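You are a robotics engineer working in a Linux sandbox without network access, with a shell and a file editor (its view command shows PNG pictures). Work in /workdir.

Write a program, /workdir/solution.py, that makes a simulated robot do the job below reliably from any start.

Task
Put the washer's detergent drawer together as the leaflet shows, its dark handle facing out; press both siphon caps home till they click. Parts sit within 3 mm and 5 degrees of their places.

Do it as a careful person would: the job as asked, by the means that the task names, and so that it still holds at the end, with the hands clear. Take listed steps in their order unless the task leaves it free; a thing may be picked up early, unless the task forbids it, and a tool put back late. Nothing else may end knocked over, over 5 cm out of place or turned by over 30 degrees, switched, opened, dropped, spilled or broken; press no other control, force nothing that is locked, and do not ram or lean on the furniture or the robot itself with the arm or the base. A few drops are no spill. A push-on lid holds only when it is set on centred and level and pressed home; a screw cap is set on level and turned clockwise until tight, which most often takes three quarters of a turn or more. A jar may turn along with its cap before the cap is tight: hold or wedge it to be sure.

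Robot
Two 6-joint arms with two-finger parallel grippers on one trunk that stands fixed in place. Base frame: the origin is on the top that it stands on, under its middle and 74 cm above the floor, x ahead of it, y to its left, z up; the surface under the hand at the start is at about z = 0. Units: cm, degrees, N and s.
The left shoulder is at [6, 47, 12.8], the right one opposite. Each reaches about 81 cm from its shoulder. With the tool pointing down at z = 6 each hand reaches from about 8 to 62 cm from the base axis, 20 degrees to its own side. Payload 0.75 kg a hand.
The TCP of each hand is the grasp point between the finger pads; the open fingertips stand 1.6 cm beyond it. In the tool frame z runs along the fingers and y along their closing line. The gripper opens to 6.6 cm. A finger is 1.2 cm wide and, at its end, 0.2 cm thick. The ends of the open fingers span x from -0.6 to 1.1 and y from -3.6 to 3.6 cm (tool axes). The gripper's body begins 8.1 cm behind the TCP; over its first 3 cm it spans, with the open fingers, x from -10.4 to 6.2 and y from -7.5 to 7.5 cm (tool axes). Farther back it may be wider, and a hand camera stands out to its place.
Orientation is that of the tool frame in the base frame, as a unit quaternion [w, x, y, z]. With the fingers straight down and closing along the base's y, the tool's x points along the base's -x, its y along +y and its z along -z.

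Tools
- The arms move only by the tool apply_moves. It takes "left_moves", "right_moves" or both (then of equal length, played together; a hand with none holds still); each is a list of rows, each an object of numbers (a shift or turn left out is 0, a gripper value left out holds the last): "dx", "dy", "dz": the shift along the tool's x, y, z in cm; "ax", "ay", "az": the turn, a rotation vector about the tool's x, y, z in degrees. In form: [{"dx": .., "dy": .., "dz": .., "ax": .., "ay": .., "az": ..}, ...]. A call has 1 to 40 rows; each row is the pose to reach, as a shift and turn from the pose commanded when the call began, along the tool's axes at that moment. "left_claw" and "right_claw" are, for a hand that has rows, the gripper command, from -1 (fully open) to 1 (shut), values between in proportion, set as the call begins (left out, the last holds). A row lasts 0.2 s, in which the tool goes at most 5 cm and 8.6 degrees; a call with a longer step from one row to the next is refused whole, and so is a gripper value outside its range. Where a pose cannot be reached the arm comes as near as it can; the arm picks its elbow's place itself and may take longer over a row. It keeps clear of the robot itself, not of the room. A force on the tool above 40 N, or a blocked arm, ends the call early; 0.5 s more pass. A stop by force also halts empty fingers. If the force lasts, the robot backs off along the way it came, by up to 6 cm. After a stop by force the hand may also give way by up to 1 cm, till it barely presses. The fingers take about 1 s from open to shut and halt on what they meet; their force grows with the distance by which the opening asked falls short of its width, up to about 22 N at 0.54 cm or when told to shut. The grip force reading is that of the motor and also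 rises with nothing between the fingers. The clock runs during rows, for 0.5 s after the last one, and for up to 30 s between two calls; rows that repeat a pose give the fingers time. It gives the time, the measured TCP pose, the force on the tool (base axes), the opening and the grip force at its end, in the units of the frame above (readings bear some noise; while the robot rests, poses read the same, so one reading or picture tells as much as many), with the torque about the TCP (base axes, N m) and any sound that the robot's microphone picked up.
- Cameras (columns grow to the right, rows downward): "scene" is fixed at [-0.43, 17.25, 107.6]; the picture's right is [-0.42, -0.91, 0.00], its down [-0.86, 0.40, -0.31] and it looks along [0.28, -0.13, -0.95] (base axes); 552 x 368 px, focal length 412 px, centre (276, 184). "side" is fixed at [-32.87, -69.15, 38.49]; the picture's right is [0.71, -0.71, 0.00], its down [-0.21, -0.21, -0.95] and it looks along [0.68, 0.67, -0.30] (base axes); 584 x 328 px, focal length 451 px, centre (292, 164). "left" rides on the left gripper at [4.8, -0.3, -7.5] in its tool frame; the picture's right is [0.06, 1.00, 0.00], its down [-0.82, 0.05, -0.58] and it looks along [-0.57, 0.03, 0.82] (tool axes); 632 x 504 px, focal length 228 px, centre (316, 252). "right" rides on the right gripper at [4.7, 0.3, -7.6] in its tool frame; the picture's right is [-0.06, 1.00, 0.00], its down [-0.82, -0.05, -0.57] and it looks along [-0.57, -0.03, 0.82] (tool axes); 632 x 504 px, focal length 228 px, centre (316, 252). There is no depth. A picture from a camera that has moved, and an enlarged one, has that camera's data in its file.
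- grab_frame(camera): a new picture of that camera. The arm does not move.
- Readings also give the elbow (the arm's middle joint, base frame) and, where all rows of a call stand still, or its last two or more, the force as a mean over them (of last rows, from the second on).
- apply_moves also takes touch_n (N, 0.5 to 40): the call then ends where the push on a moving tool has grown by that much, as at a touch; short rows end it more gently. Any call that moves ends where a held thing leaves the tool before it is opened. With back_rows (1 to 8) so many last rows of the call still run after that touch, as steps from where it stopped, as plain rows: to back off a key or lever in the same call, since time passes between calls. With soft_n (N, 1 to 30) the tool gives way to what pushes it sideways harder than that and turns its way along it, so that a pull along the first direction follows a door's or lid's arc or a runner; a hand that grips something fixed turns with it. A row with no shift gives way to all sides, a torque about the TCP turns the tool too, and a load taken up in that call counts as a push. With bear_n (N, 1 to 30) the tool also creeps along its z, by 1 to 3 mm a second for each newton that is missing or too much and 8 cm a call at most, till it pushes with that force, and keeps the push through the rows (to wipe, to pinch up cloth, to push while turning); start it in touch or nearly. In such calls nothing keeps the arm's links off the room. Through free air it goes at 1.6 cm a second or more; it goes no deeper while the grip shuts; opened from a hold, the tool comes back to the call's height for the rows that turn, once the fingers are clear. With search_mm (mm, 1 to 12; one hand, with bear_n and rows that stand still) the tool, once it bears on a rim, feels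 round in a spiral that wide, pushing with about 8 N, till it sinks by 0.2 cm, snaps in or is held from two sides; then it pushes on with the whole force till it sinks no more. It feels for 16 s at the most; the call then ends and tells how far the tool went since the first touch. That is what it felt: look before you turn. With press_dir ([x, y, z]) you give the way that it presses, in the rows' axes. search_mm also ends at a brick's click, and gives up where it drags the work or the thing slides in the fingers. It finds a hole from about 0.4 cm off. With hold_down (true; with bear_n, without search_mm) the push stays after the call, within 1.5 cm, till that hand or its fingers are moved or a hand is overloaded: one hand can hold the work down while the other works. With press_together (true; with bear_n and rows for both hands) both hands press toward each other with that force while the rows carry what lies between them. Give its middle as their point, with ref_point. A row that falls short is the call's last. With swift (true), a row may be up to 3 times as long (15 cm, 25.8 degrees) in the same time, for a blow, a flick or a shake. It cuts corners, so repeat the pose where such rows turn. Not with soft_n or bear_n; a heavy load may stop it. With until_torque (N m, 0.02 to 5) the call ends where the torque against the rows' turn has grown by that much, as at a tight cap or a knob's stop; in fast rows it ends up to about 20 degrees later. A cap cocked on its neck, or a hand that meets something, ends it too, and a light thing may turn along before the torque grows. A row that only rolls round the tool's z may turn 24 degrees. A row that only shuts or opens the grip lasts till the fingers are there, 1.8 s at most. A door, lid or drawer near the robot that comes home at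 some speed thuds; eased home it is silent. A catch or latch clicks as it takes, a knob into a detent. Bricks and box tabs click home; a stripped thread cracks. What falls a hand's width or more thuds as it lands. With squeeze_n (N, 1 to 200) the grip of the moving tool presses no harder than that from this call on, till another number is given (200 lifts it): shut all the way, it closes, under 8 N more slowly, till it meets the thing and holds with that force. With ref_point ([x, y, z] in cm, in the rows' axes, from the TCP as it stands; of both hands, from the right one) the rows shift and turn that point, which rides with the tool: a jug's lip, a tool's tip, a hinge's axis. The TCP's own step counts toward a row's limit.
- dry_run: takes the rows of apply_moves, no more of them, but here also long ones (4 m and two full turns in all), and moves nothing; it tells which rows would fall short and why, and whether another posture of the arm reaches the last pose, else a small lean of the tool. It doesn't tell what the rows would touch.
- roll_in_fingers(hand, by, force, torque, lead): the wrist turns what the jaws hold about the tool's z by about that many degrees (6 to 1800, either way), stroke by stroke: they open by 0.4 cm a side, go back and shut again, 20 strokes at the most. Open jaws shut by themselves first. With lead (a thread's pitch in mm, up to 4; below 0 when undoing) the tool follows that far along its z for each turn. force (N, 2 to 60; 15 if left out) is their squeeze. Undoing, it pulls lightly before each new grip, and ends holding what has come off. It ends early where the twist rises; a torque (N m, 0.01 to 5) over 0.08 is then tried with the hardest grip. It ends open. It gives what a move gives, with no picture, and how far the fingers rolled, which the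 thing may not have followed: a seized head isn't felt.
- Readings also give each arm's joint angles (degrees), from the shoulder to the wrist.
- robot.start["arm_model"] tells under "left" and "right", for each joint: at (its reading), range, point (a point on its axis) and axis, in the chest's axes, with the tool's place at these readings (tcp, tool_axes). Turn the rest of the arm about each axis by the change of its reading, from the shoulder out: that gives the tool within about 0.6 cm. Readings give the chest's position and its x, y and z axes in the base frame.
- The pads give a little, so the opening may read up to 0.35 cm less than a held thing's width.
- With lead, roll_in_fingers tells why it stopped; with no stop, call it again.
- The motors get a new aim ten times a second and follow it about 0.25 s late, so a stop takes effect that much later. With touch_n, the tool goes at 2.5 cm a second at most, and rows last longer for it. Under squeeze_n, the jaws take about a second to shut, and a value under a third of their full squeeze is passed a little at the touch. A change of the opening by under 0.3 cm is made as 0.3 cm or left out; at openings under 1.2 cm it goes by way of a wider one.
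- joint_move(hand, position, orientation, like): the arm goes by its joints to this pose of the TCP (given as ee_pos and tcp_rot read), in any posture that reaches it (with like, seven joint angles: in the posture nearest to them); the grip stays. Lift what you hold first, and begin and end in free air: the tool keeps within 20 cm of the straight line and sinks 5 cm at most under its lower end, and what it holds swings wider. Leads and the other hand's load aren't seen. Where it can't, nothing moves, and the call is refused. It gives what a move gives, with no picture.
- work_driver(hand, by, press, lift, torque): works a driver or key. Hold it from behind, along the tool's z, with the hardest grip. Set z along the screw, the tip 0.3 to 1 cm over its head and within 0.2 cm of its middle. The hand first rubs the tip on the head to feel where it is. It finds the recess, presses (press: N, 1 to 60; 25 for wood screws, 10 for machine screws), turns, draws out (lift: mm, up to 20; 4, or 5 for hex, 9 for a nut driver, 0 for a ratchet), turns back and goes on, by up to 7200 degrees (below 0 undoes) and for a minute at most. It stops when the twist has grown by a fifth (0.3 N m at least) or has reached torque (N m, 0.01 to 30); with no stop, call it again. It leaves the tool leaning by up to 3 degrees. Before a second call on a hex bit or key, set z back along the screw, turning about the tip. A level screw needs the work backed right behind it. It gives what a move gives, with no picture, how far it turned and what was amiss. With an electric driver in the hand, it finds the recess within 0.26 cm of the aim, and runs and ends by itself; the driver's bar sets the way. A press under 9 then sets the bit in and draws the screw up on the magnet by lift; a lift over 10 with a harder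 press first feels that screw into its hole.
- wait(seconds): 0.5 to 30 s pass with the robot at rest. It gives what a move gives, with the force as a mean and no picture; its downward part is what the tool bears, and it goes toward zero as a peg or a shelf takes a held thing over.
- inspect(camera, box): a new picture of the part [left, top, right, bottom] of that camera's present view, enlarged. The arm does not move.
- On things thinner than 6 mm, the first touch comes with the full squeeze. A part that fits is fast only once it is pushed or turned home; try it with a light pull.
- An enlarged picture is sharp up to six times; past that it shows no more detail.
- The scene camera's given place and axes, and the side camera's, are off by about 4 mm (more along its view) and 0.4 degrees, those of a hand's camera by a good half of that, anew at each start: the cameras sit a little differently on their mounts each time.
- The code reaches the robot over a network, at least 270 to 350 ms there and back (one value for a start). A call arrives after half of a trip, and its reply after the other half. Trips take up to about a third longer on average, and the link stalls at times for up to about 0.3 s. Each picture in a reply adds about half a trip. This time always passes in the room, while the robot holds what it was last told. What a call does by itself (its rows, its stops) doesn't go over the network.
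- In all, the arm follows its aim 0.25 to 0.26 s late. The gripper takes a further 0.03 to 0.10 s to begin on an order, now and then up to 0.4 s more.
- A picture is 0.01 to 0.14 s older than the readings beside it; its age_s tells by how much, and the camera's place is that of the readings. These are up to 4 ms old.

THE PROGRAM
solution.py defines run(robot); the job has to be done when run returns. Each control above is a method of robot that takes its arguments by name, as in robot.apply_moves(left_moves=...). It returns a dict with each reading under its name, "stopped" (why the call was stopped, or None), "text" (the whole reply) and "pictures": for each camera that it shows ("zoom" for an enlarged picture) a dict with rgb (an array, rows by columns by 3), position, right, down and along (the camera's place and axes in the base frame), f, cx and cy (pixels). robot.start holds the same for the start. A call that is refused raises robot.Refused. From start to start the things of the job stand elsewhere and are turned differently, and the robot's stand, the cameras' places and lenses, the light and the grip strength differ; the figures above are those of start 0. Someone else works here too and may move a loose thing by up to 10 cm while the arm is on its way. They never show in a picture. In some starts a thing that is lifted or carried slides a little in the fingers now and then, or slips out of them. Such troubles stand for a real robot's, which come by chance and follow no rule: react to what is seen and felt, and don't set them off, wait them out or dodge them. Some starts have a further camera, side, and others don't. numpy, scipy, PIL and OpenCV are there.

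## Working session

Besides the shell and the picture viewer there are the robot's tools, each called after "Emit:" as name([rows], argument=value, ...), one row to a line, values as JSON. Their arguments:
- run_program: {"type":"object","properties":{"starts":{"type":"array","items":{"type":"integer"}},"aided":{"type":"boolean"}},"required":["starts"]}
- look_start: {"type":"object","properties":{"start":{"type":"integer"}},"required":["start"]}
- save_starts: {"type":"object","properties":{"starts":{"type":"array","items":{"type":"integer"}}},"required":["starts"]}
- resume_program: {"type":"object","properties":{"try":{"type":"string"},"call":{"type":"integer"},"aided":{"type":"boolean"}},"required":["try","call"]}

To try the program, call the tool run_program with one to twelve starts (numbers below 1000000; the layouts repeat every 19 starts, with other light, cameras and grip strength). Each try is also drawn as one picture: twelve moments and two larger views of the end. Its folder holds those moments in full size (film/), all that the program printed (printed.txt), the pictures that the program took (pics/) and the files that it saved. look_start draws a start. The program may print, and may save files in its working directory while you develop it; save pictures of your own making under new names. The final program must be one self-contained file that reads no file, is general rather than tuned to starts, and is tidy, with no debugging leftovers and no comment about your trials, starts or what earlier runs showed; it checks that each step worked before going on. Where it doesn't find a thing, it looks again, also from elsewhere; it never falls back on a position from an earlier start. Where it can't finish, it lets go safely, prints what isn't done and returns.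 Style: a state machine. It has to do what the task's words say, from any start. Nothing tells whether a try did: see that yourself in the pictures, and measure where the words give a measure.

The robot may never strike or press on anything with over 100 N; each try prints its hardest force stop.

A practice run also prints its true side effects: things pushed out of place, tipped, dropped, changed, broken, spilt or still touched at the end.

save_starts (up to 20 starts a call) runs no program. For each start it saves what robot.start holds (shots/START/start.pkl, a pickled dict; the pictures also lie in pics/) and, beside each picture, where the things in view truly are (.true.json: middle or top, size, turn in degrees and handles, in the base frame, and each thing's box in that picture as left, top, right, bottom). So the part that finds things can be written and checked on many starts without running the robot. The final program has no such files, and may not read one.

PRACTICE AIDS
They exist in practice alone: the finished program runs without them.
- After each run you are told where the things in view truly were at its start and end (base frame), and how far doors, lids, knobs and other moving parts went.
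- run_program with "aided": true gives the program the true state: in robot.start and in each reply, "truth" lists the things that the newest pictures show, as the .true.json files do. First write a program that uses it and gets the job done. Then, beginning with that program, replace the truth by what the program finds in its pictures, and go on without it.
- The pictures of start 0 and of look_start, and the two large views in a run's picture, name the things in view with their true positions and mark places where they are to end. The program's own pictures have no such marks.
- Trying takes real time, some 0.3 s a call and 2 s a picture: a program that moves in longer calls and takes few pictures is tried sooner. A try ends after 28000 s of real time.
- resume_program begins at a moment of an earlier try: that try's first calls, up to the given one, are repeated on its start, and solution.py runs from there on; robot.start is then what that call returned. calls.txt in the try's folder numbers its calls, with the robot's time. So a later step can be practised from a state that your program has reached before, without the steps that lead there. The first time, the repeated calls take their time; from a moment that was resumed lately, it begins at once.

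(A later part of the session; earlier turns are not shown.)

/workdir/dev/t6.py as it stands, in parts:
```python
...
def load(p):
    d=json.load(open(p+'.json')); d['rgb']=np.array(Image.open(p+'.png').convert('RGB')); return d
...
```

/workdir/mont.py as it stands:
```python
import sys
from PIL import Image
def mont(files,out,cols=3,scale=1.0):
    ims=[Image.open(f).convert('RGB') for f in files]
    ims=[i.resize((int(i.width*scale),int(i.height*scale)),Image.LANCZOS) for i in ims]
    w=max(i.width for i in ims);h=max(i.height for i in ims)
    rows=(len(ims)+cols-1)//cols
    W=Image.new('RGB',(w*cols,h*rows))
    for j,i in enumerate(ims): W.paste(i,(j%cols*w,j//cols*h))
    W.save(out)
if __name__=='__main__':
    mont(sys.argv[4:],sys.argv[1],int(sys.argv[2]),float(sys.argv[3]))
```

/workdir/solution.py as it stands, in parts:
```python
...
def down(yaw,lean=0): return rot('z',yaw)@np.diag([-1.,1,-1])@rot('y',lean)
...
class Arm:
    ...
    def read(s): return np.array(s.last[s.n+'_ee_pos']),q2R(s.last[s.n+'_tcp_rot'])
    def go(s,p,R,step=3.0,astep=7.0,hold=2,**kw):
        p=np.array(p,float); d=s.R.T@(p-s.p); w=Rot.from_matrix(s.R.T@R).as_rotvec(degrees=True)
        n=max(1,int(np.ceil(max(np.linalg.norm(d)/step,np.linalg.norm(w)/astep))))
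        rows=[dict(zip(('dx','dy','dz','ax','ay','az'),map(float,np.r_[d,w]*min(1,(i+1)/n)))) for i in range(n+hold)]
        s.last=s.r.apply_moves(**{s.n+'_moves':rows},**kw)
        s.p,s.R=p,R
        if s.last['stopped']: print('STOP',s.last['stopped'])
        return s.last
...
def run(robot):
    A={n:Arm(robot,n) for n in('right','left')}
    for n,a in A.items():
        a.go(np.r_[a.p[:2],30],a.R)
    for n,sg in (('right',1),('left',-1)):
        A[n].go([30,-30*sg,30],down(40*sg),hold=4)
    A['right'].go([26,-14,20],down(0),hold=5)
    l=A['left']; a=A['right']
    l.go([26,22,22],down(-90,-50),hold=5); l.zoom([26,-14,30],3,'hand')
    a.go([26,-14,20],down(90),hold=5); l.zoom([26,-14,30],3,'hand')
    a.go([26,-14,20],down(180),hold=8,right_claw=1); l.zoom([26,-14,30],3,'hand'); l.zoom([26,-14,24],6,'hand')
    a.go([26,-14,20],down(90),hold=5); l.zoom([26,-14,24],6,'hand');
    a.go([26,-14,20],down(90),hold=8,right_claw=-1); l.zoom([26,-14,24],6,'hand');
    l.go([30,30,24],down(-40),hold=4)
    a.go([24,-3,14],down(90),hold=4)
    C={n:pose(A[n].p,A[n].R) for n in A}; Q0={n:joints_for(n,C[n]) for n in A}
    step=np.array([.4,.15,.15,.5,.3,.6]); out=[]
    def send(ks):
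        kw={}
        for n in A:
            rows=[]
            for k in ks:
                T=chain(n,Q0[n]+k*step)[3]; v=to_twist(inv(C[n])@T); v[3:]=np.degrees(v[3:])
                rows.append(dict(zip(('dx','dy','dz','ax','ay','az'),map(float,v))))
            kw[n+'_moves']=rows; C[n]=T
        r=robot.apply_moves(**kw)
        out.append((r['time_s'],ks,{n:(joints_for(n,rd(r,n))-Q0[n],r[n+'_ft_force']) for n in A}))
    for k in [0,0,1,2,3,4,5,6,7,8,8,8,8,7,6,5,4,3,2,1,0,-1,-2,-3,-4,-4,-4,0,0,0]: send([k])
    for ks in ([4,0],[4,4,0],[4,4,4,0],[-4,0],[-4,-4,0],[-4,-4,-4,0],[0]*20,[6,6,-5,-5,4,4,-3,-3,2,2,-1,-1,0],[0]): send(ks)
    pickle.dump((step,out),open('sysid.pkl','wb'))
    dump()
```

View /workdir/tmp/a.png

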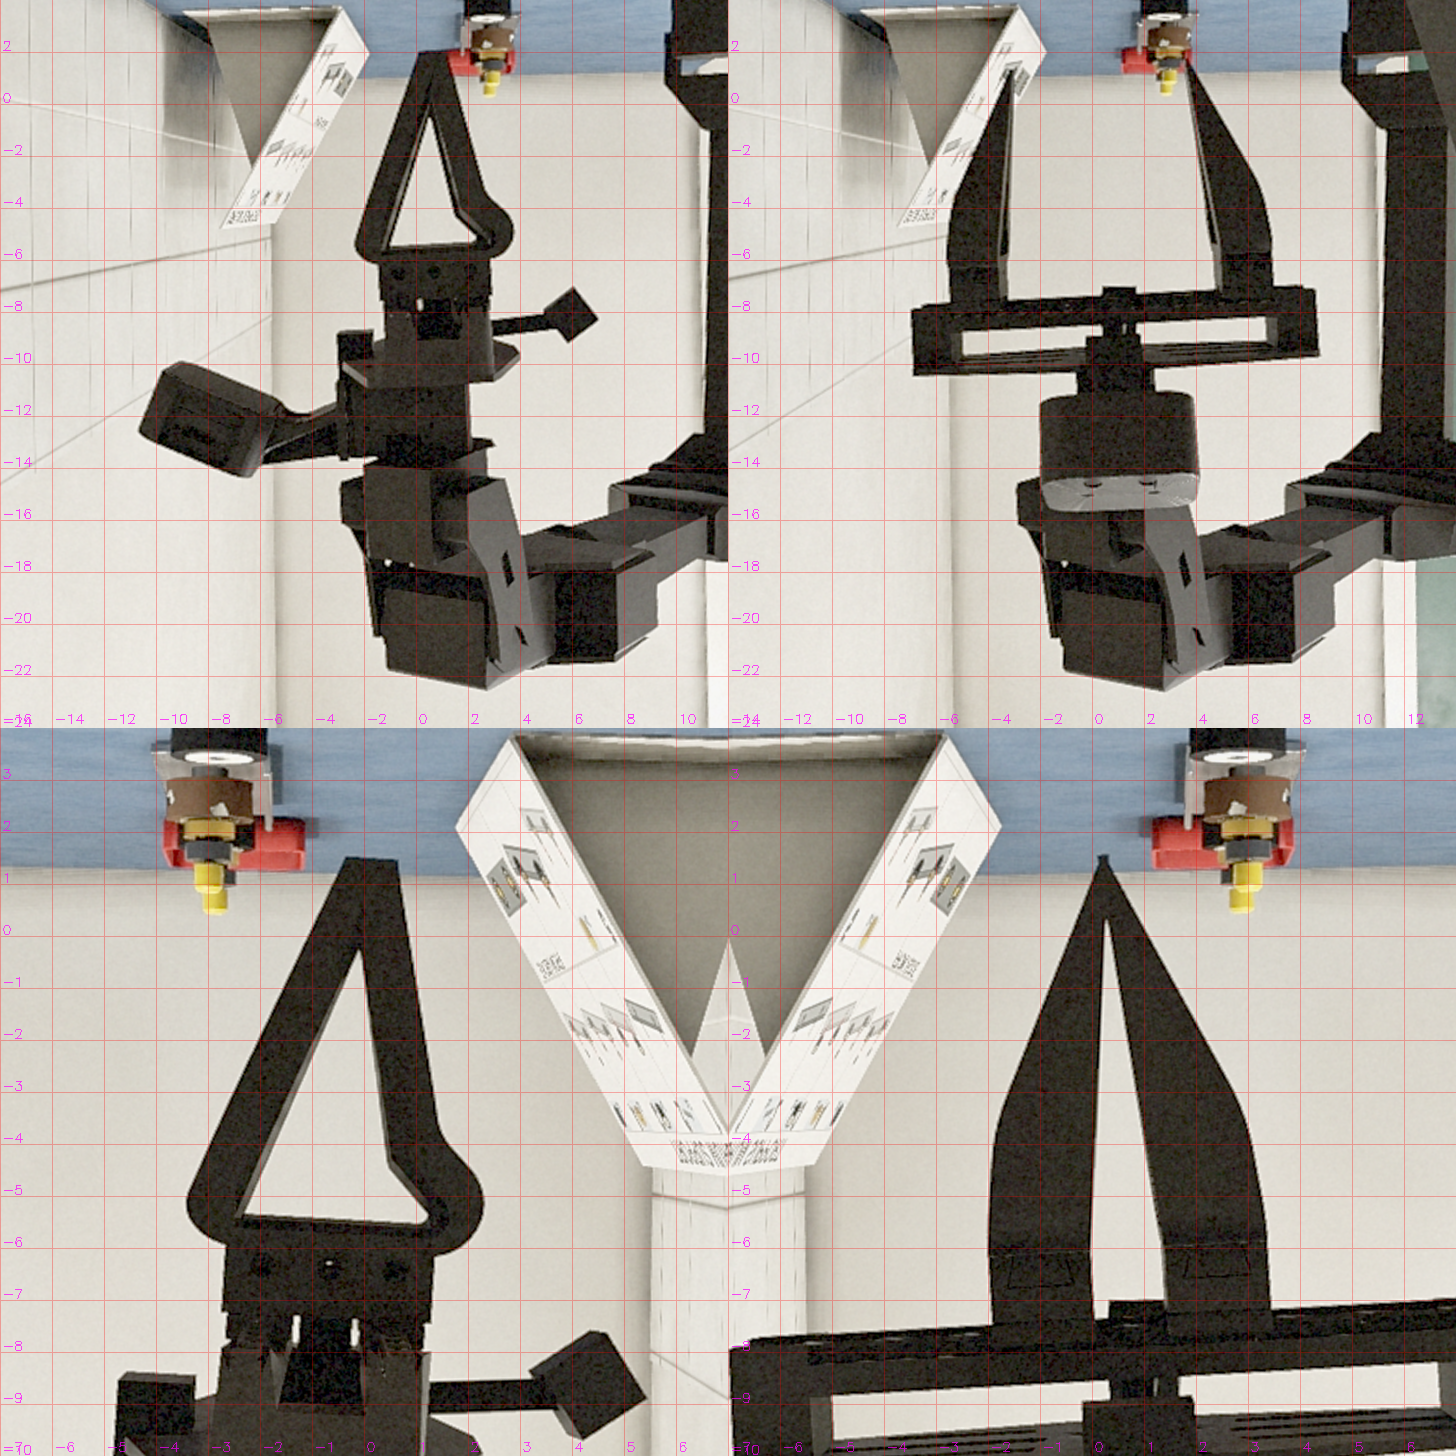

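```bash
cd /workdir
python - <<'E'
s=open('solution.py').read()
i=s.index("    A['right'].go([26,-14,20],down(0),hold=5)"); j=s.index("    l.go([30,30,24]")
s=s[:i]+"    l=A['left']; a=A['right']\n"+s[j:]
s=s.replace("[6,6,-5,-5,4,4,-3,-3,2,2,-1,-1,0],[0]): send(ks)","[4,4,0,-4,-4,0,3,3,-3,-3,2,2,-2,-2,1,1,-1,-1,0],[0],[0]*40,[0]*40): send(ks)")
open('solution.py','w').write(s)
E
tail -32 solution.py
```

```text
        p,R=s.read(); c=p+R@[4.75,0,-7.55]; sg=1 if s.n=='left' else -1
        Rc=R@np.array([[.06*sg,1,0],[-.82,.05*sg,-.575],[-.57,.03*sg,.82]]).T
        v=Rc.T@(np.array(pt)-c); u=227.5*v[:2]/v[2]+[316,252]; h=np.array([316,252])/k
        u=np.clip(u,h,[632,504]-h)
        return s.shot(np.r_[u-h,u+h],tag)
def dump(): pickle.dump(LOG,open('log.pkl','wb'))
def rd(r,n): return pose(r[n+'_ee_pos'],q2R(r[n+'_tcp_rot']))
def run(robot):
    A={n:Arm(robot,n) for n in('right','left')}
    for n,a in A.items():
        a.go(np.r_[a.p[:2],30],a.R)
    for n,sg in (('right',1),('left',-1)):
        A[n].go([30,-30*sg,30],down(40*sg),hold=4)
    l=A['left']; a=A['right']
    l.go([30,30,24],down(-40),hold=4)
    a.go([24,-3,14],down(90),hold=4)
    C={n:pose(A[n].p,A[n].R) for n in A}; Q0={n:joints_for(n,C[n]) for n in A}
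    step=np.array([.4,.15,.15,.5,.3,.6]); out=[]
    def send(ks):
        kw={}
        for n in A:
            rows=[]
            for k in ks:
                T=chain(n,Q0[n]+k*step)[3]; v=to_twist(inv(C[n])@T); v[3:]=np.degrees(v[3:])
                rows.append(dict(zip(('dx','dy','dz','ax','ay','az'),map(float,v))))
            kw[n+'_moves']=rows; C[n]=T
        r=robot.apply_moves(**kw)
        out.append((r['time_s'],ks,{n:(joints_for(n,rd(r,n))-Q0[n],r[n+'_ft_force']) for n in A}))
    for k in [0,0,1,2,3,4,5,6,7,8,8,8,8,7,6,5,4,3,2,1,0,-1,-2,-3,-4,-4,-4,0,0,0]: send([k])
    for ks in ([4,0],[4,4,0],[4,4,4,0],[-4,0],[-4,-4,0],[-4,-4,-4,0],[0]*20,[4,4,0,-4,-4,0,3,3,-3,-3,2,2,-2,-2,1,1,-1,-1,0],[0],[0]*40,[0]*40): send(ks)
    pickle.dump((step,out),open('sysid.pkl','wb'))
    dump()
```

Emit:
run_program(starts=[1,20,9])

```text
start 1: the program ran to its end; ended at 82 s after 47 calls; force stops 0; side effects: none; picture: runs/012_start1/film.png
truly, at the start (base frame, cm): detergent drawer body middle [23.5, -0.2, 2.2], turned -81.0 degrees; divider wall middle [24.3, 27.0, 3.7], turned -110.0 degrees; divider wall middle [21.2, 18.5, 3.7], turned -110.0 degrees; liquid gate middle [22.7, 22.8, 3.7], turned -110.0 degrees; softener insert middle [20.2, -37.7, 2.9], turned -6.0 degrees; bleach insert middle [-1.2, -17.5, 2.9], turned 96.0 degrees; drawer fascia middle [13.5, -24.5, 3.0], turned -90.0 degrees; blue siphon cap middle [6.6, -10.5, 1.1], turned -29.0 degrees; green siphon cap middle [28.0, -21.5, 1.1], turned -174.0 degrees; slotted holder middle [22.7, 22.8, 1.1], turned -110.0 degrees; leaflet middle [48.6, 7.3, 13.3], turned -88.0 degrees
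truly, at the end (base frame, cm): detergent drawer body middle [23.5, -0.2, 2.2], turned -81.0 degrees; divider wall middle [24.3, 27.0, 3.7], turned -110.0 degrees; divider wall middle [21.2, 18.5, 3.7], turned -110.0 degrees; liquid gate middle [22.7, 22.8, 3.7], turned -110.0 degrees; softener insert middle [20.2, -37.7, 2.9], turned -6.0 degrees; bleach insert middle [-1.2, -17.5, 2.9], turned 96.0 degrees; drawer fascia middle [13.5, -24.5, 3.0], turned -90.0 degrees; blue siphon cap middle [6.6, -10.5, 1.1], turned -29.0 degrees; green siphon cap middle [28.0, -21.5, 1.1], turned -174.0 degrees; slotted holder middle [22.7, 22.8, 1.1], turned -110.0 degrees; leaflet middle [48.6, 7.3, 13.3], turned -88.0 degrees

start 20: the program ran to its end; ended at 85 s after 47 calls; force stops 0; side effects: none; picture: runs/012_start20/film.png
truly, at the start (base frame, cm): detergent drawer body middle [23.5, -0.2, 2.2], turned -81.0 degrees; divider wall middle [24.3, 27.0, 3.7], turned -110.0 degrees; divider wall middle [21.2, 18.5, 3.7], turned -110.0 degrees; liquid gate middle [22.7, 22.8, 3.7], turned -110.0 degrees; softener insert middle [20.2, -37.7, 2.9], turned -6.0 degrees; bleach insert middle [-1.2, -17.5, 2.9], turned 96.0 degrees; drawer fascia middle [13.5, -24.5, 3.0], turned -90.0 degrees; blue siphon cap middle [6.6, -10.5, 1.1], turned -29.0 degrees; green siphon cap middle [28.0, -21.5, 1.1], turned -174.0 degrees; slotted holder middle [22.7, 22.8, 1.1], turned -110.0 degrees; leaflet middle [48.6, 7.3, 13.3], turned -88.0 degrees
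truly, at the end (base frame, cm): detergent drawer body middle [23.5, -0.2, 2.2], turned -81.0 degrees; divider wall middle [24.3, 27.0, 3.7], turned -110.0 degrees; divider wall middle [21.2, 18.5, 3.7], turned -110.0 degrees; liquid gate middle [22.7, 22.8, 3.7], turned -110.0 degrees; softener insert middle [20.2, -37.7, 2.9], turned -6.0 degrees; bleach insert middle [-1.2, -17.5, 2.9], turned 96.0 degrees; drawer fascia middle [13.5, -24.5, 3.0], turned -90.0 degrees; blue siphon cap middle [6.6, -10.5, 1.1], turned -29.0 degrees; green siphon cap middle [28.0, -21.5, 1.1], turned -174.0 degrees; slotted holder middle [22.7, 22.8, 1.1], turned -110.0 degrees; leaflet middle [48.6, 7.3, 13.3], turned -88.0 degrees

start 9: the program ran to its end; ended at 83 s after 47 calls; force stops 0; side effects: none; picture: runs/012_start9/film.png
truly, at the start (base frame, cm): detergent drawer body middle [21.8, -2.0, 2.2], turned -77.0 degrees; divider wall middle [24.0, 25.5, 3.7], turned -97.0 degrees; divider wall middle [22.8, 16.6, 3.7], turned -97.0 degrees; liquid gate middle [23.4, 21.1, 3.7], turned -97.0 degrees; softener insert middle [44.6, -13.2, 2.9], turned -84.0 degrees; bleach insert middle [33.0, -34.9, 2.9], turned 53.0 degrees; drawer fascia middle [19.8, -29.8, 3.0], turned -124.0 degrees; blue siphon cap middle [36.8, 16.3, 1.1], turned -70.0 degrees; green siphon cap middle [36.2, -25.2, 1.1], turned 118.0 degrees; slotted holder middle [23.4, 21.1, 1.1], turned -97.0 degrees; leaflet middle [59.2, 7.0, 13.3], turned -90.0 degrees
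truly, at the end (base frame, cm): detergent drawer body middle [21.8, -2.0, 2.2], turned -77.0 degrees; divider wall middle [24.0, 25.5, 3.7], turned -97.0 degrees; divider wall middle [22.8, 16.6, 3.7], turned -97.0 degrees; liquid gate middle [23.4, 21.1, 3.7], turned -97.0 degrees; softener insert middle [44.6, -13.2, 2.9], turned -84.0 degrees; bleach insert middle [33.0, -34.9, 2.9], turned 53.0 degrees; drawer fascia middle [19.8, -29.8, 3.0], turned -124.0 degrees; blue siphon cap middle [36.8, 16.3, 1.1], turned -70.0 degrees; green siphon cap middle [36.2, -25.2, 1.1], turned 118.0 degrees; slotted holder middle [23.4, 21.1, 1.1], turned -97.0 degrees; leaflet middle [59.2, 7.0, 13.3], turned -90.0 degrees
```

```bash
cd /workdir; cat > dev/t7.py <<'E'
import pickle,numpy as np,sys
np.set_printoptions(precision=2,suppress=True,linewidth=200,formatter={'float':lambda x:'%6.2f'%x})
step,out=pickle.load(open(sys.argv[1]+'/sysid.pkl','rb'))
print(step)
for t,ks,d in out:
    print('%5.1f'%t,str(ks[:4]).ljust(16),*[ (d[n][0]-ks[-1]*step) for n in d], np.array(d['right'][1]))
E
python dev/t7.py runs/012_start1; python dev/t7.py runs/012_start9
```

```text
[  0.40   0.15   0.15   0.50   0.30   0.60]
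 16.1 [0]              [  0.04  -0.03   0.59  -0.58   0.43   0.27] [  0.44   0.99  -0.11  -0.49   0.33   0.55] [ -1.20  -5.70  -1.30]
 17.1 [0]              [  0.11  -0.03   0.58  -0.73   0.38   0.28] [  0.45   0.98  -0.10  -0.49   0.33   0.67] [ -2.20  -5.90  -1.50]
 18.1 [1]              [  0.08  -0.06   0.23  -0.97   0.18   0.10] [  0.34   0.79  -0.13  -0.73   0.00   0.36] [ -0.10  -0.90   1.30]
 19.1 [2]              [  0.01  -0.21   0.29  -0.88  -0.46   0.24] [  0.13   0.65  -0.22  -0.72  -0.28  -0.04] [ -0.50   1.20   1.20]
 20.1 [3]              [ -0.04  -0.08   0.13  -0.84  -0.39  -0.07] [  0.53   0.37  -0.15  -1.10  -0.34   0.16] [  0.30  -1.20   0.40]
 21.1 [4]              [  0.05   0.06   0.15  -1.03  -0.28   0.26] [  0.20   0.25   0.03  -0.81  -0.41   0.16] [ -0.20  -0.90   1.00]
 22.1 [5]              [  0.06   0.02  -0.10  -1.06  -0.17   0.01] [  0.35   0.11  -0.06  -0.92  -0.43   0.08] [ -0.20   1.60   1.80]
 23.1 [6]              [ -0.08   0.03  -0.09  -0.87  -0.24   0.16] [  0.10  -0.04  -0.19  -0.79  -0.36   0.26] [  0.60   1.20   1.10]
 24.3 [7]              [ -0.15   0.24  -0.22  -0.59   0.11  -0.20] [  0.09  -0.15  -0.13  -0.65  -0.54   0.06] [  0.00  -1.20   0.40]
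 25.3 [8]              [ -0.12   0.03  -0.25  -0.74  -0.19   0.06] [  0.36  -0.36  -0.15  -1.02  -0.36   0.25] [  1.10   1.20   1.60]
 26.3 [8]              [ -0.03   0.03  -0.03  -0.77  -0.26   0.23] [  0.39  -0.39  -0.08  -1.02  -0.40   0.17] [  0.70   1.50   1.80]
 27.3 [8]              [ -0.04   0.07  -0.00  -0.72  -0.22   0.22] [  0.39  -0.35  -0.08  -0.98  -0.34   0.17] [  0.80   0.10   0.80]
 28.3 [8]              [ -0.02  -0.02   0.19  -0.72  -0.31   0.23] [  0.45  -0.30  -0.11  -0.98  -0.36   0.23] [  0.50   1.60   1.60]
 29.3 [7]              [  0.31   0.28   0.20  -0.55   0.14   0.33] [  0.33  -0.13   0.05  -0.37   0.01   0.31] [ -3.00  -5.40  -0.60]
 30.4 [6]              [  0.27   0.46   0.30  -0.66   0.37   0.48] [  0.52  -0.04   0.32  -0.69   0.06   0.43] [ -0.70  -2.70  -0.90]
 31.4 [5]              [  0.38   0.58   0.43  -0.71   0.48   0.45] [  0.54   0.06   0.47  -0.50   0.28   0.75] [ -1.90  -5.10  -1.70]
 32.4 [4]              [  0.25   0.71   0.57  -0.50   0.31   0.47] [  0.52   0.33   0.49  -0.33   0.10   0.45] [ -1.90  -3.90  -1.20]
 33.4 [3]              [  0.24   0.89   0.32  -0.50   0.57   0.16] [  0.53   0.44   0.62  -0.29   0.24   0.54] [ -1.60  -4.00  -2.60]
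 34.4 [2]              [  0.18   1.08   0.22  -0.42   0.75   0.44] [  0.53   0.66   0.65  -0.35   0.05   0.26] [ -0.30  -1.90  -1.40]
 35.4 [1]              [  0.28   1.10   0.53  -0.64   0.33   0.26] [  0.41   0.76   0.54  -0.26   0.17   0.33] [ -2.00  -3.00  -2.20]
 36.4 [0]              [  0.21   1.33   0.38  -0.60   0.41   0.45] [  0.44   0.87   0.61  -0.11   0.22   0.56] [  0.10  -0.40  -1.60]
 37.5 [-1]             [  0.21   1.48   0.15  -0.34   0.55   0.03] [  0.52   0.98   0.64  -0.34   0.27   0.32] [ -0.60  -0.90  -0.40]
 38.5 [-2]             [  0.25   1.62   0.25  -0.43   0.41   0.52] [  0.81   0.90   0.76  -0.49   0.19   0.81] [  0.40   0.30  -0.60]
 39.6 [-3]             [  0.29   1.67   0.44  -0.44   0.45   0.35] [  0.73   1.05   0.59  -0.36   0.29   0.46] [ -0.50  -0.90  -1.40]
 40.6 [-4]             [  0.36   1.83   0.49  -0.52   0.30   0.21] [  0.69   1.04   0.58  -0.47   0.33   0.61] [  1.10   0.70  -0.90]
 41.6 [-4]             [  0.32   1.78   0.47  -0.56   0.26   0.18] [  0.69   1.00   0.53  -0.50   0.31   0.61] [  0.30  -0.40  -2.20]
 42.6 [-4]             [  0.32   1.80   0.43  -0.56   0.29   0.19] [  0.67   0.95   0.51  -0.53   0.27   0.59] [ -0.30   0.40  -1.40]
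 43.6 [0]              [  0.05   1.13  -0.12  -0.95   0.01   0.01] [  0.34   0.30  -0.06  -0.91  -0.11  -0.03] [  0.40   0.00   0.30]
 44.6 [0]              [  0.07   1.18  -0.22  -0.80   0.11   0.01] [  0.35   0.31  -0.07  -0.77  -0.02  -0.02] [  1.40   1.30  -1.10]
 45.6 [0]              [  0.12   1.19  -0.22  -0.90   0.16   0.07] [  0.33   0.33  -0.13  -0.77   0.01  -0.03] [  1.20   0.60  -0.40]
 46.8 [4, 0]           [  0.32   1.15   0.05  -0.36   0.58   0.53] [  0.44   0.31   0.10  -0.32   0.16   0.45] [ -0.40   2.70   0.80]
 48.2 [4, 4, 0]        [  0.43   1.15   0.08  -0.68   0.68   0.52] [  0.47   0.31   0.23  -0.22   0.35   0.48] [ -0.60   0.20  -0.10]
 49.8 [4, 4, 4, 0]     [  0.33   1.16   0.44  -0.43   0.33   0.38] [  0.54   0.29   0.36  -0.38   0.54   0.55] [ -0.70  -0.50  -0.70]
 51.0 [-4, 0]          [ -0.10   1.09   0.30  -0.80  -0.32   0.09] [  0.25   0.39   0.12  -0.99  -0.23   0.11] [  2.00   2.40   1.70]
 52.4 [-4, -4, 0]      [  0.02   1.12  -0.08  -0.93  -0.28   0.14] [  0.16   0.29  -0.11  -0.89  -0.41  -0.21] [  0.60   1.90  -0.20]
 54.0 [-4, -4, -4, 0]  [ -0.00   1.03  -0.00  -0.99  -0.11   0.29] [  0.15   0.23  -0.11  -0.83  -0.13  -0.25] [ -0.40   0.20  -0.50]
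 58.8 [0, 0, 0, 0]     [  0.05   1.06  -0.05  -0.84  -0.03   0.16] [  0.18   0.21  -0.13  -0.69  -0.01  -0.22] [  0.40  -0.50  -0.50]
 63.4 [4, 4, 0, -4]    [  0.05   1.07   0.09  -0.97   0.11  -0.15] [  0.35   0.23   0.05  -0.80  -0.17  -0.05] [  0.30  -0.10  -0.10]
 64.4 [0]              [  0.06   1.06   0.09  -0.97   0.12  -0.14] [  0.36   0.21   0.08  -0.80  -0.19  -0.04] [  1.20   1.20  -1.10]
 73.2 [0, 0, 0, 0]     [  0.12   0.91   0.21  -0.91   0.00  -0.25] [  0.50   0.20   0.16  -0.88  -0.11   0.09] [ -0.20   0.20  -0.10]
 82.0 [0, 0, 0, 0]     [  0.17   0.91   0.15  -0.90   0.06  -0.19] [  0.49   0.04   0.31  -0.80  -0.24  -0.02] [  0.30   0.10  -0.80]
[  0.40   0.15   0.15   0.50   0.30   0.60]
 16.4 [0]              [  0.04  -0.61   0.87  -0.53  -0.04   0.44] [ -0.79   0.21  11.63   0.59 -12.82  -0.78] [ -0.80  -2.80   0.10]
 17.4 [0]              [  0.05  -0.57   0.81  -0.53  -0.02   0.44] [ -0.81   0.20  11.65   0.59 -12.83  -0.80] [ -1.10  -3.00   0.10]
 18.4 [1]              [  0.09  -0.37   0.33  -0.79  -0.07   0.09] [ -0.76   0.11  11.56   0.40 -12.98  -0.91] [ -3.30  -6.20  -1.20]
 19.4 [2]              [  0.15  -0.39  -0.07  -0.78   0.04  -0.11] [ -0.76   0.11  11.43   0.53 -12.91  -1.33] [ -0.20  -2.00   0.50]
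 20.5 [3]              [ -0.04  -0.56   0.03  -0.61  -0.41  -0.10] [ -0.68   0.07  11.27   0.46 -13.10  -1.07] [  0.90   0.30   1.90]
 21.5 [4]              [ -0.03  -0.28  -0.17  -0.51  -0.11   0.12] [ -0.63   0.25  11.19   0.36 -12.84  -1.29] [ -0.50  -1.70   1.00]
 22.5 [5]              [  0.00  -0.11  -0.32  -0.76   0.03  -0.15] [ -0.65   0.09  11.27   0.49 -12.97  -1.15] [ -0.40  -3.20  -0.60]
 23.5 [6]              [ -0.03  -0.19  -0.45  -0.66  -0.25   0.03] [ -0.70   0.07  11.40   0.39 -12.87  -1.48] [  0.10  -0.80   1.40]
 24.5 [7]              [  0.00  -0.11  -0.66  -0.79  -0.03  -0.18] [ -0.57   0.03  11.42   0.56 -12.95  -1.69] [  0.80  -0.10   0.80]
 25.6 [8]              [ -0.03  -0.02  -0.88  -0.68   0.35   0.10] [ -0.51   0.02  11.41   0.25 -13.14  -1.29] [  0.20  -0.50   0.20]
 26.6 [8]              [ -0.00  -0.05  -0.77  -0.68   0.27   0.13] [ -0.42  -0.01  11.45   0.40 -13.09  -1.19] [ -0.30   0.30   0.80]
 27.6 [8]              [ -0.01  -0.04  -0.76  -0.68   0.24   0.11] [ -0.44   0.03  11.47   0.43 -13.05  -1.21] [  0.00  -1.70   0.90]
 28.6 [8]              [  0.01  -0.07  -0.67  -0.68   0.18   0.05] [ -0.44   0.02  11.52   0.44 -13.08  -1.26] [ -0.10  -1.00   0.40]
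 29.7 [7]              [  0.40   0.24  -0.69  -0.61   0.72   0.30] [ -0.20   0.25  11.70   0.69 -12.79  -1.25] [  0.20   1.10   1.80]
 30.8 [6]              [  0.27   0.25  -0.34  -0.35   0.82   0.39] [ -0.22   0.43  11.81   0.77 -12.58  -0.83] [ -1.40  -2.90  -1.50]
 31.8 [5]              [  0.31   0.46  -0.39  -0.35   0.87   0.28] [ -0.23   0.57  11.95   0.69 -12.78  -1.02] [ -1.70  -0.90  -0.20]
 32.9 [4]              [  0.28   0.56  -0.23  -0.43   0.34   0.34] [ -0.27   0.67  12.14   0.66 -12.52  -0.75] [  0.20   4.50   0.80]
 33.9 [3]              [  0.17   0.63   0.09  -0.17   0.40   0.05] [ -0.53   0.84  12.25   0.92 -12.48  -0.77] [ -0.70   0.00  -0.30]
 35.0 [2]              [  0.33   0.75   0.17  -0.44   0.52   0.59] [ -0.45   0.95  11.98   0.76 -12.24  -0.71] [ -1.00  -1.90  -1.70]
 36.0 [1]              [  0.22   1.02   0.00  -0.17   0.87   0.14] [ -0.62   1.16  12.02   1.09 -12.42  -0.66] [  0.90  -1.70  -1.00]
 37.0 [0]              [  0.25   1.10   0.19  -0.11   0.51   0.43] [ -0.66   1.27  12.18   1.03 -12.29  -1.01] [ -1.00  -0.10  -1.70]
 38.0 [-1]             [  0.29   1.16   0.21  -0.26   0.41   0.43] [ -0.43   1.04  12.33   0.84 -12.38  -0.43] [ -1.80  -1.50  -2.20]
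 39.1 [-2]             [  0.32   1.27   0.25  -0.24   0.30   0.24] [ -0.68   1.18  12.35   1.26 -12.27  -0.32] [  0.30   0.50  -0.90]
 40.1 [-3]             [  0.25   1.44  -0.05  -0.28   0.62   0.44] [ -0.80   1.11  12.41   1.11 -12.33  -0.72] [  0.10  -1.40  -0.80]
 41.1 [-4]             [  0.24   1.56  -0.00  -0.21   0.58   0.20] [ -0.61   0.92  12.54   1.06 -12.49  -0.22] [ -0.30   1.50  -1.10]
 42.1 [-4]             [  0.24   1.49   0.06  -0.25   0.49   0.20] [ -0.65   0.90  12.50   0.93 -12.52  -0.34] [  0.90   1.90  -1.60]
 43.1 [-4]             [  0.24   1.50  -0.03  -0.40   0.50   0.22] [ -0.56   0.88  12.47   0.78 -12.55  -0.22] [  0.50   1.00  -0.60]
 44.1 [0]              [  0.13   0.97  -0.25  -0.81  -0.26   0.07] [ -0.78   0.28  11.81   0.42 -12.79  -0.99] [  1.40   3.90   0.20]
 45.2 [0]              [  0.19   0.91  -0.14  -0.70  -0.35   0.12] [ -0.67   0.34  11.73   0.45 -12.66  -0.89] [  1.50   3.70   0.20]
 46.2 [0]              [  0.21   0.86  -0.04  -0.70  -0.40   0.14] [ -0.67   0.34  11.71   0.45 -12.64  -0.89] [  0.70   3.00  -0.10]
 47.4 [4, 0]           [  0.55   0.87   0.17  -0.45   0.52   0.45] [ -0.03   0.30  11.77   0.84 -12.53  -0.33] [  1.00   2.90   0.20]
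 48.8 [4, 4, 0]        [  0.48   0.83   0.23  -0.30   0.57   0.52] [ -0.66   0.60  12.12   0.99 -12.61  -0.74] [ -1.20  -2.10  -2.00]
 50.6 [4, 4, 4, 0]     [  0.35   0.88  -0.05  -0.55   0.52   0.26] [ -0.82   0.84  12.06   1.05 -12.57  -0.91] [  0.70   2.20   0.80]
 52.0 [-4, 0]          [ -0.32   0.87  -0.24  -0.69   0.41  -0.07] [ -0.80   0.71  12.06   0.57 -12.91  -0.90] [ -0.30  -2.60  -1.70]
 53.4 [-4, -4, 0]      [  0.12   0.79  -0.40  -0.91   0.11   0.08] [ -0.80   0.15  11.85   0.48 -12.48  -0.77] [ -0.50  -2.50  -1.60]
 55.0 [-4, -4, -4, 0]  [ -0.07   0.79  -0.38  -0.90  -0.17  -0.12] [ -0.35   0.16  11.74   0.07 -12.52  -0.35] [  1.20   4.10   0.30]
 59.9 [0, 0, 0, 0]     [  0.04   0.67  -0.09  -0.85  -0.23  -0.01] [ -0.30   0.14  11.68   0.41 -12.52  -0.26] [  0.40   1.40   0.90]
 64.5 [4, 4, 0, -4]    [ -0.01   0.64  -0.50  -0.70   0.28  -0.33] [ -0.61   0.49  11.75   0.54 -12.50  -0.48] [ -1.00  -1.90  -1.70]
 65.5 [0]              [  0.01   0.63  -0.48  -0.70   0.27  -0.31] [ -0.52   0.45  11.85   0.65 -12.59  -0.53] [ -0.20   0.00  -0.60]
 74.3 [0, 0, 0, 0]     [  0.05   0.74  -0.62  -0.66   0.40  -0.27] [ -0.43   0.43  11.89   0.65 -12.61  -0.43] [  0.40  -0.30  -0.30]
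 83.1 [0, 0, 0, 0]     [  0.10   0.70  -0.57  -0.66   0.38  -0.23] [ -0.37   0.43  11.83   0.65 -12.55  -0.48] [  0.30   0.00   0.30]
```

```bash
cd /workdir
python mont.py tmp/a.png 4 0.85 $(for i in $(seq 0 18); do ls shots/$i/pics/*scene.png; done)
```

```text
(no output)
```

View /workdir/tmp/a.png

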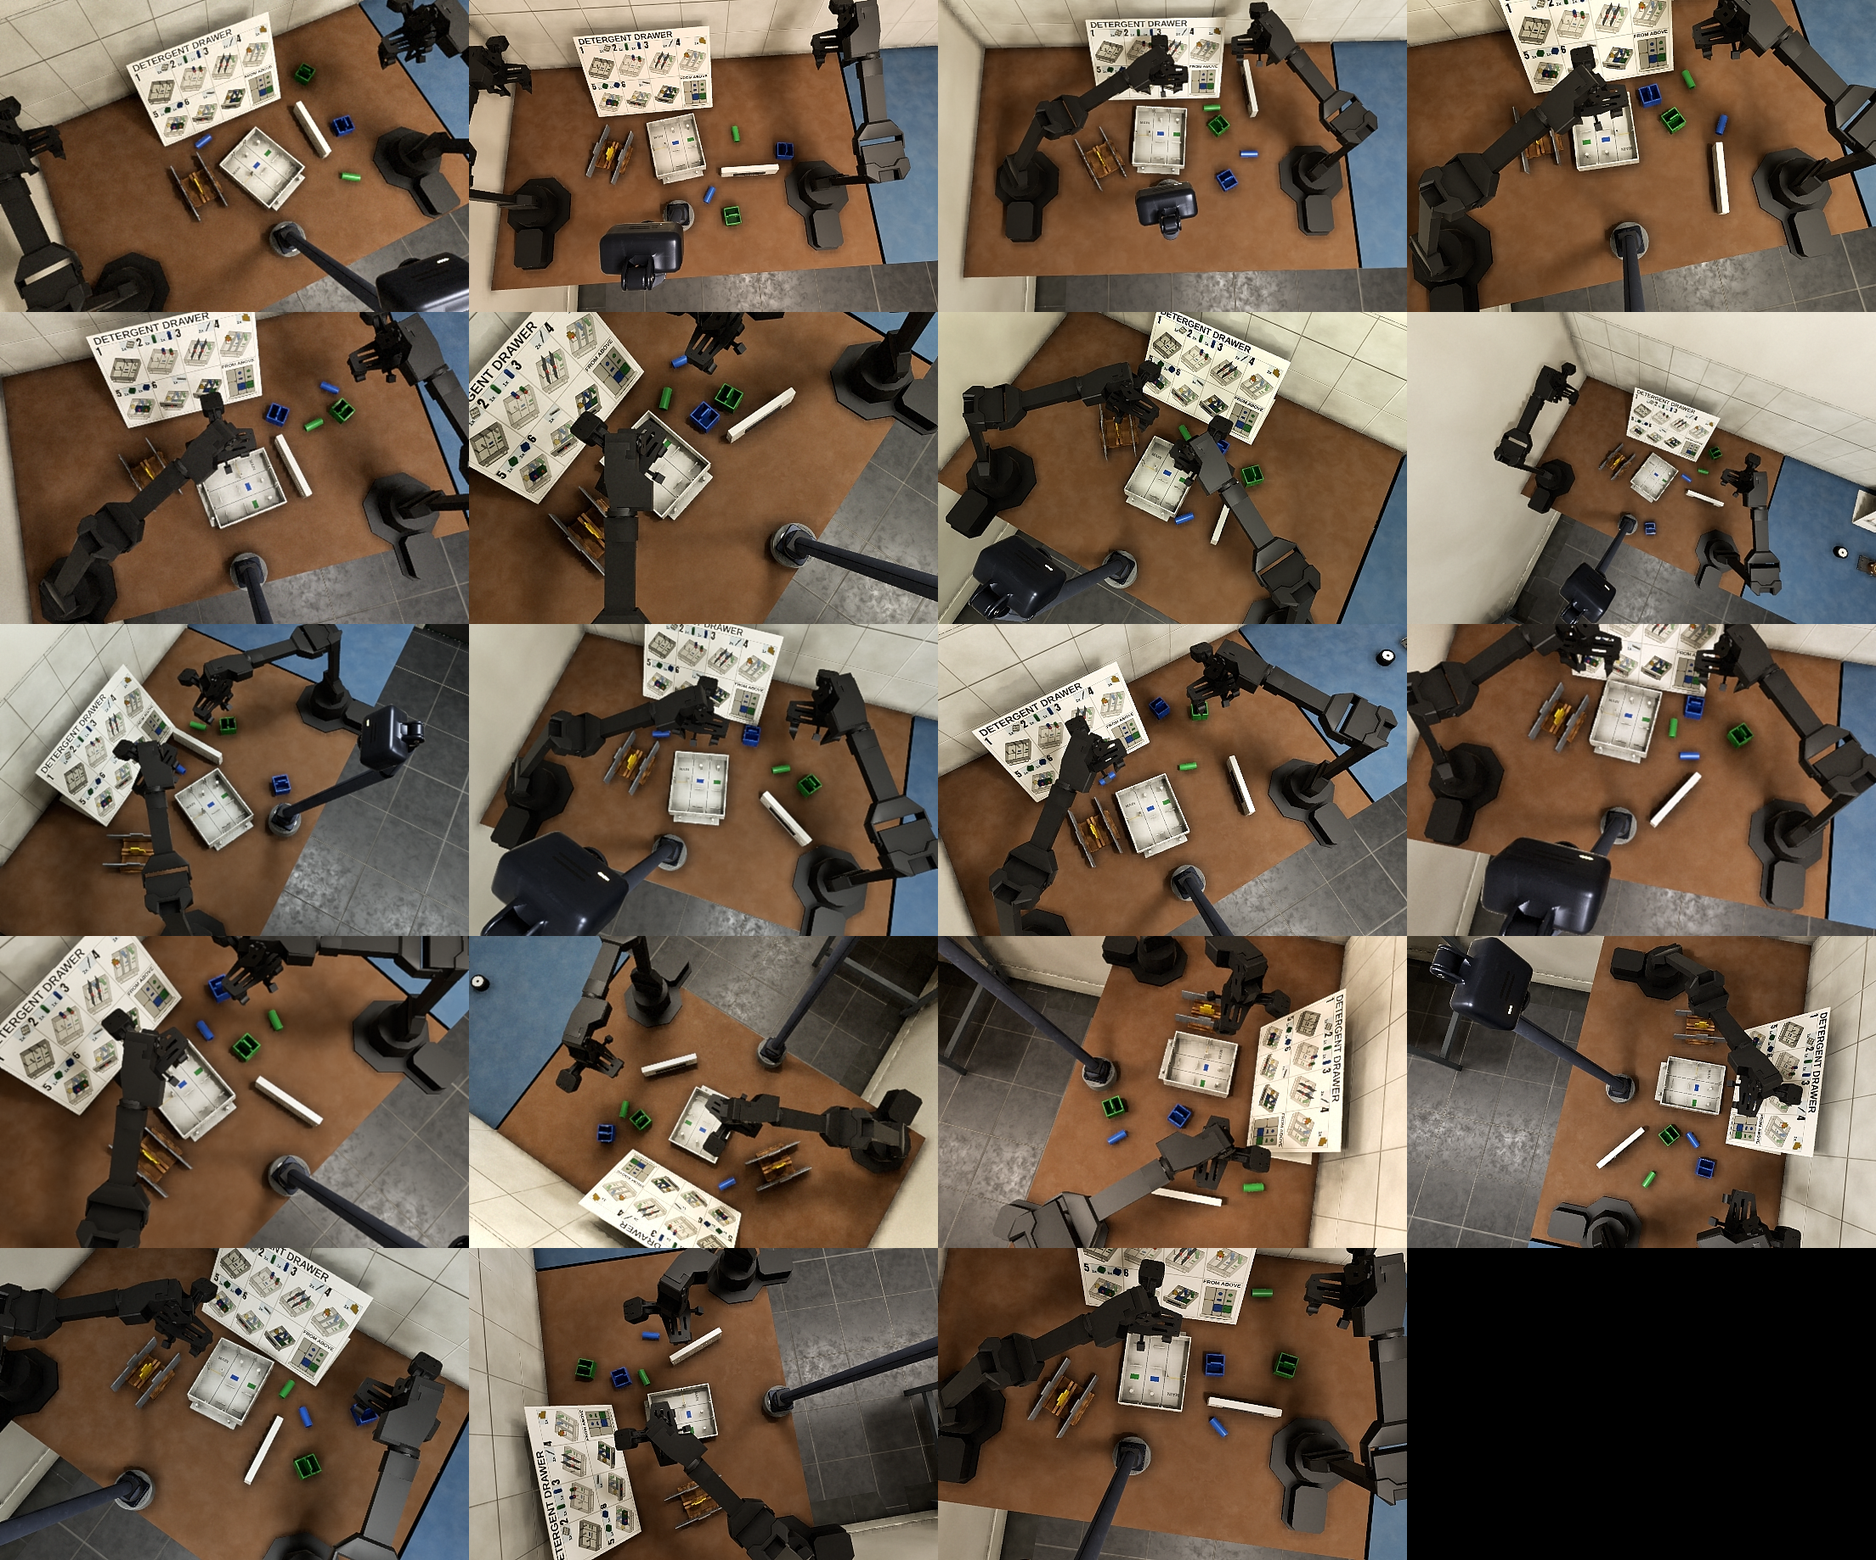

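```bash
cd /workdir; cat dev/sheetlog.py dev/t2.py; python - <<'E'
import pickle
for r in ('005','006'):
    L=pickle.load(open(f'runs/{r}_start1/log.pkl','rb'))
    print(r,[(i,l['cam'][0],l['tag'],round(l['pic']['f'])) for i,l in enumerate(L)])
E
python dev/sheetlog.py runs/006_start1 "$(seq -s ' ' 0 23)" 6 320
```

```text
from lib import *
d=sys.argv[1]; L=pickle.load(open(d+'/log.pkl','rb')); ids=eval(sys.argv[2]); cols=int(sys.argv[3]); w=int(sys.argv[4])
ims=[]
for i in ids:
    im=L[i]['pic']['rgb'].copy(); cv2.putText(im,f"{i} {L[i].get('tag','')}",(5,25),0,0.8,(255,255,0),2); ims.append(im)
sheet(ims,cols,w=w)
from lib import *
L=pickle.load(open('runs/005_start1/log.pkl','rb'))
cams=pickle.load(open('tmp/cams.pkl','rb'))
D=Node(shift(23.5,-0.2)@turn('z',-81)@shift(0,1.05),drawer_shape())
groups={0:[0,1,2,3],4:[4,5,6],7:[7,8,9,10],11:[11,12,13],14:[14,15,16,17,18],19:[19],29:[29,30,31],32:[32],33:[33]}
E=[];nodes=[];V={}
for g,ids in groups.items():
    n=Node(cams[g]); vs=[View(L[i]['pic'],n,blind=darkmask(L[i]['pic']['rgb'])) for i in ids]
    ed,cov=fit([(v,D) for v in vs],[Tie(n,1,4)],reach=8)
    E+=ed; nodes.append(n); V.update(zip(ids,vs))
def bundle(E,nodes,fixed=(),sym=(0,)):
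    keys={};rows=[]
    for e in E:
        if not len(e.p): continue
        miss,bp,bc=e.misfit(); sg=e.sharpness()*1.5
        sh=e.weight*np.exp(-.5*(miss/sg[:,None])**2); j=sh.argmax(1); m=miss[np.arange(len(j)),j]
        for i in np.where(sh.max(1)>0.05)[0]:
            r={}
            for ax in range(3):
                val=e.p[i,ax]
                same=np.sum(np.abs(e.part.shape.edges[0][:,ax]-val)<1e-6)
                k=(str(e.colour[i]),'xyz'[ax],round(float(abs(val) if ax in sym and e.kind[i]!=2 else val),3))
                if k[1:] in fixed or k[2] not in VALS.get(k[:2],()): continue
                r[keys.setdefault(k,len(keys))]=bp[i,ax]*(np.sign(val) if ax in sym and e.kind[i]!=2 else 1)
            n=e.view.camera if e.view.camera in nodes else e.part
            rows.append((r,nodes.index(n),bc[i] if n is e.view.camera else bp[i],m[i],1/sg[i]))
    J=np.zeros((len(rows),len(keys)+6*len(nodes)));y=np.zeros(len(rows))
    for i,(r,n,bc,m,w) in enumerate(rows):
        for k,v in r.items(): J[i,k]=v*w
        J[i,len(keys)+6*n:len(keys)+6*n+6]=bc*w;y[i]=m*w
    H=J.T@J+np.diag([25.]*len(keys)+[1e-3]*6*len(nodes))
    x=np.linalg.solve(H,J.T@y);sd=np.sqrt(np.diag(np.linalg.inv(H)))
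    for k in sorted(keys): print(k,'->',round(k[2]+x[keys[k]],3),'+-',round(sd[keys[k]],3))
VALS={('white','x'):(8.2,7.0),('white','y'):(-9.7,9.7,-12.1),('white','z'):(0,0.4),('line','x'):(-2.85,-2.65,2.65,2.85),('line','z'):(.41,),('blue','z'):(.41,),('green','z'):(.41,),
('blue','x'):(-1.2,1.2),('green','x'):(4.3,6.7),('blue','y'):(1.2,2.6),('green','y'):(1.2,2.6),('yellow','y'):(.9,1.1)}
bundle(E,nodes)
ims=[]
for i in [1,3,6,8,9,10,12,18,30]:
    v=V[i]; im=draw(v,[],1,str(i)); wire(v,D.T,D.shape.solid,im,1); ims.append(im)
sheet(ims,3)
pickle.dump({i:v.camera.T for i,v in V.items()},open('tmp/cams2.pkl','wb'))
005 [(0, 'r', '', 228), (1, 'r', 'slotfront', 1132), (2, 'r', 'slotback', 1132), (3, 'r', 'post', 1132), (4, 'r', '', 228), (5, 'r', 'slotback', 1135), (6, 'r', 'peg', 1141), (7, 'r', '', 228), (8, 'r', 'slotback', 1365), (9, 'r', 'gate', 1132), (10, 'r', 'peg', 1135), (11, 'r', '', 228), (12, 'r', 'gate', 1135), (13, 'r', 'gate2', 1135), (14, 'r', '', 228), (15, 'r', 'slotback', 1365), (16, 'r', 'peg', 1365), (17, 'r', 'post', 1365), (18, 'r', 'ribs', 681), (19, 'r', '', 228), (20, 'r', '', 228), (21, 'r', '', 228), (22, 'r', '', 455), (23, 'r', '', 228), (24, 'r', '', 228), (25, 'r', '', 910), (26, 'l', '', 228), (27, 'l', '', 455), (28, 'l', '', 228), (29, 'l', '', 228), (30, 'l', 'gate', 1365), (31, 'l', 'gate2', 1135), (32, 'l', '', 228), (33, 'l', '', 228)]
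006 [(0, 'r', '', 228), (1, 'r', 'gcap', 910), (2, 'r', '', 228), (3, 'r', 'gcap', 1132), (4, 'r', '', 228), (5, 'r', 'fascia', 341), (6, 'r', '', 228), (7, 'r', 'fascia', 341), (8, 'r', 'bcap', 1356), (9, 'r', '', 228), (10, 'r', 'gins', 681), (11, 'r', 'bcap', 1365), (12, 'r', '', 228), (13, 'r', 'gins', 910), (14, 'r', 'bcap', 1365), (15, 'r', '', 228), (16, 'r', 'peg', 1132), (17, 'l', '', 228), (18, 'l', 'div', 364), (19, 'l', 'gate', 910), (20, 'l', '', 228), (21, 'l', 'gate', 681), (22, 'l', '', 228), (23, 'l', 'gate', 681), (24, 'l', '', 228), (25, 'l', 'gate', 681), (26, 's', 's', 1506), (27, 's', 's', 1788), (28, 's', 's', 1907), (29, 's', 's', 2384), (30, 's', 'side', 451)]Traceback (most recent call last):
  File "/workdir/dev/sheetlog.py", line 2, in <module>
    d=sys.argv[1]; L=pickle.load(open(d+'/log.pkl','rb')); ids=eval(sys.argv[2]); cols=int(sys.argv[3]); w=int(sys.argv[4])
                                                               ~~~~^^^^^^^^^^^^^
  File "<string>", line 1
    0 1 2 3 4 5 6 7 8 9 10 11 12 13 14 15 16 17 18 19 20 21 22 23
      ^
SyntaxError: invalid syntax
```

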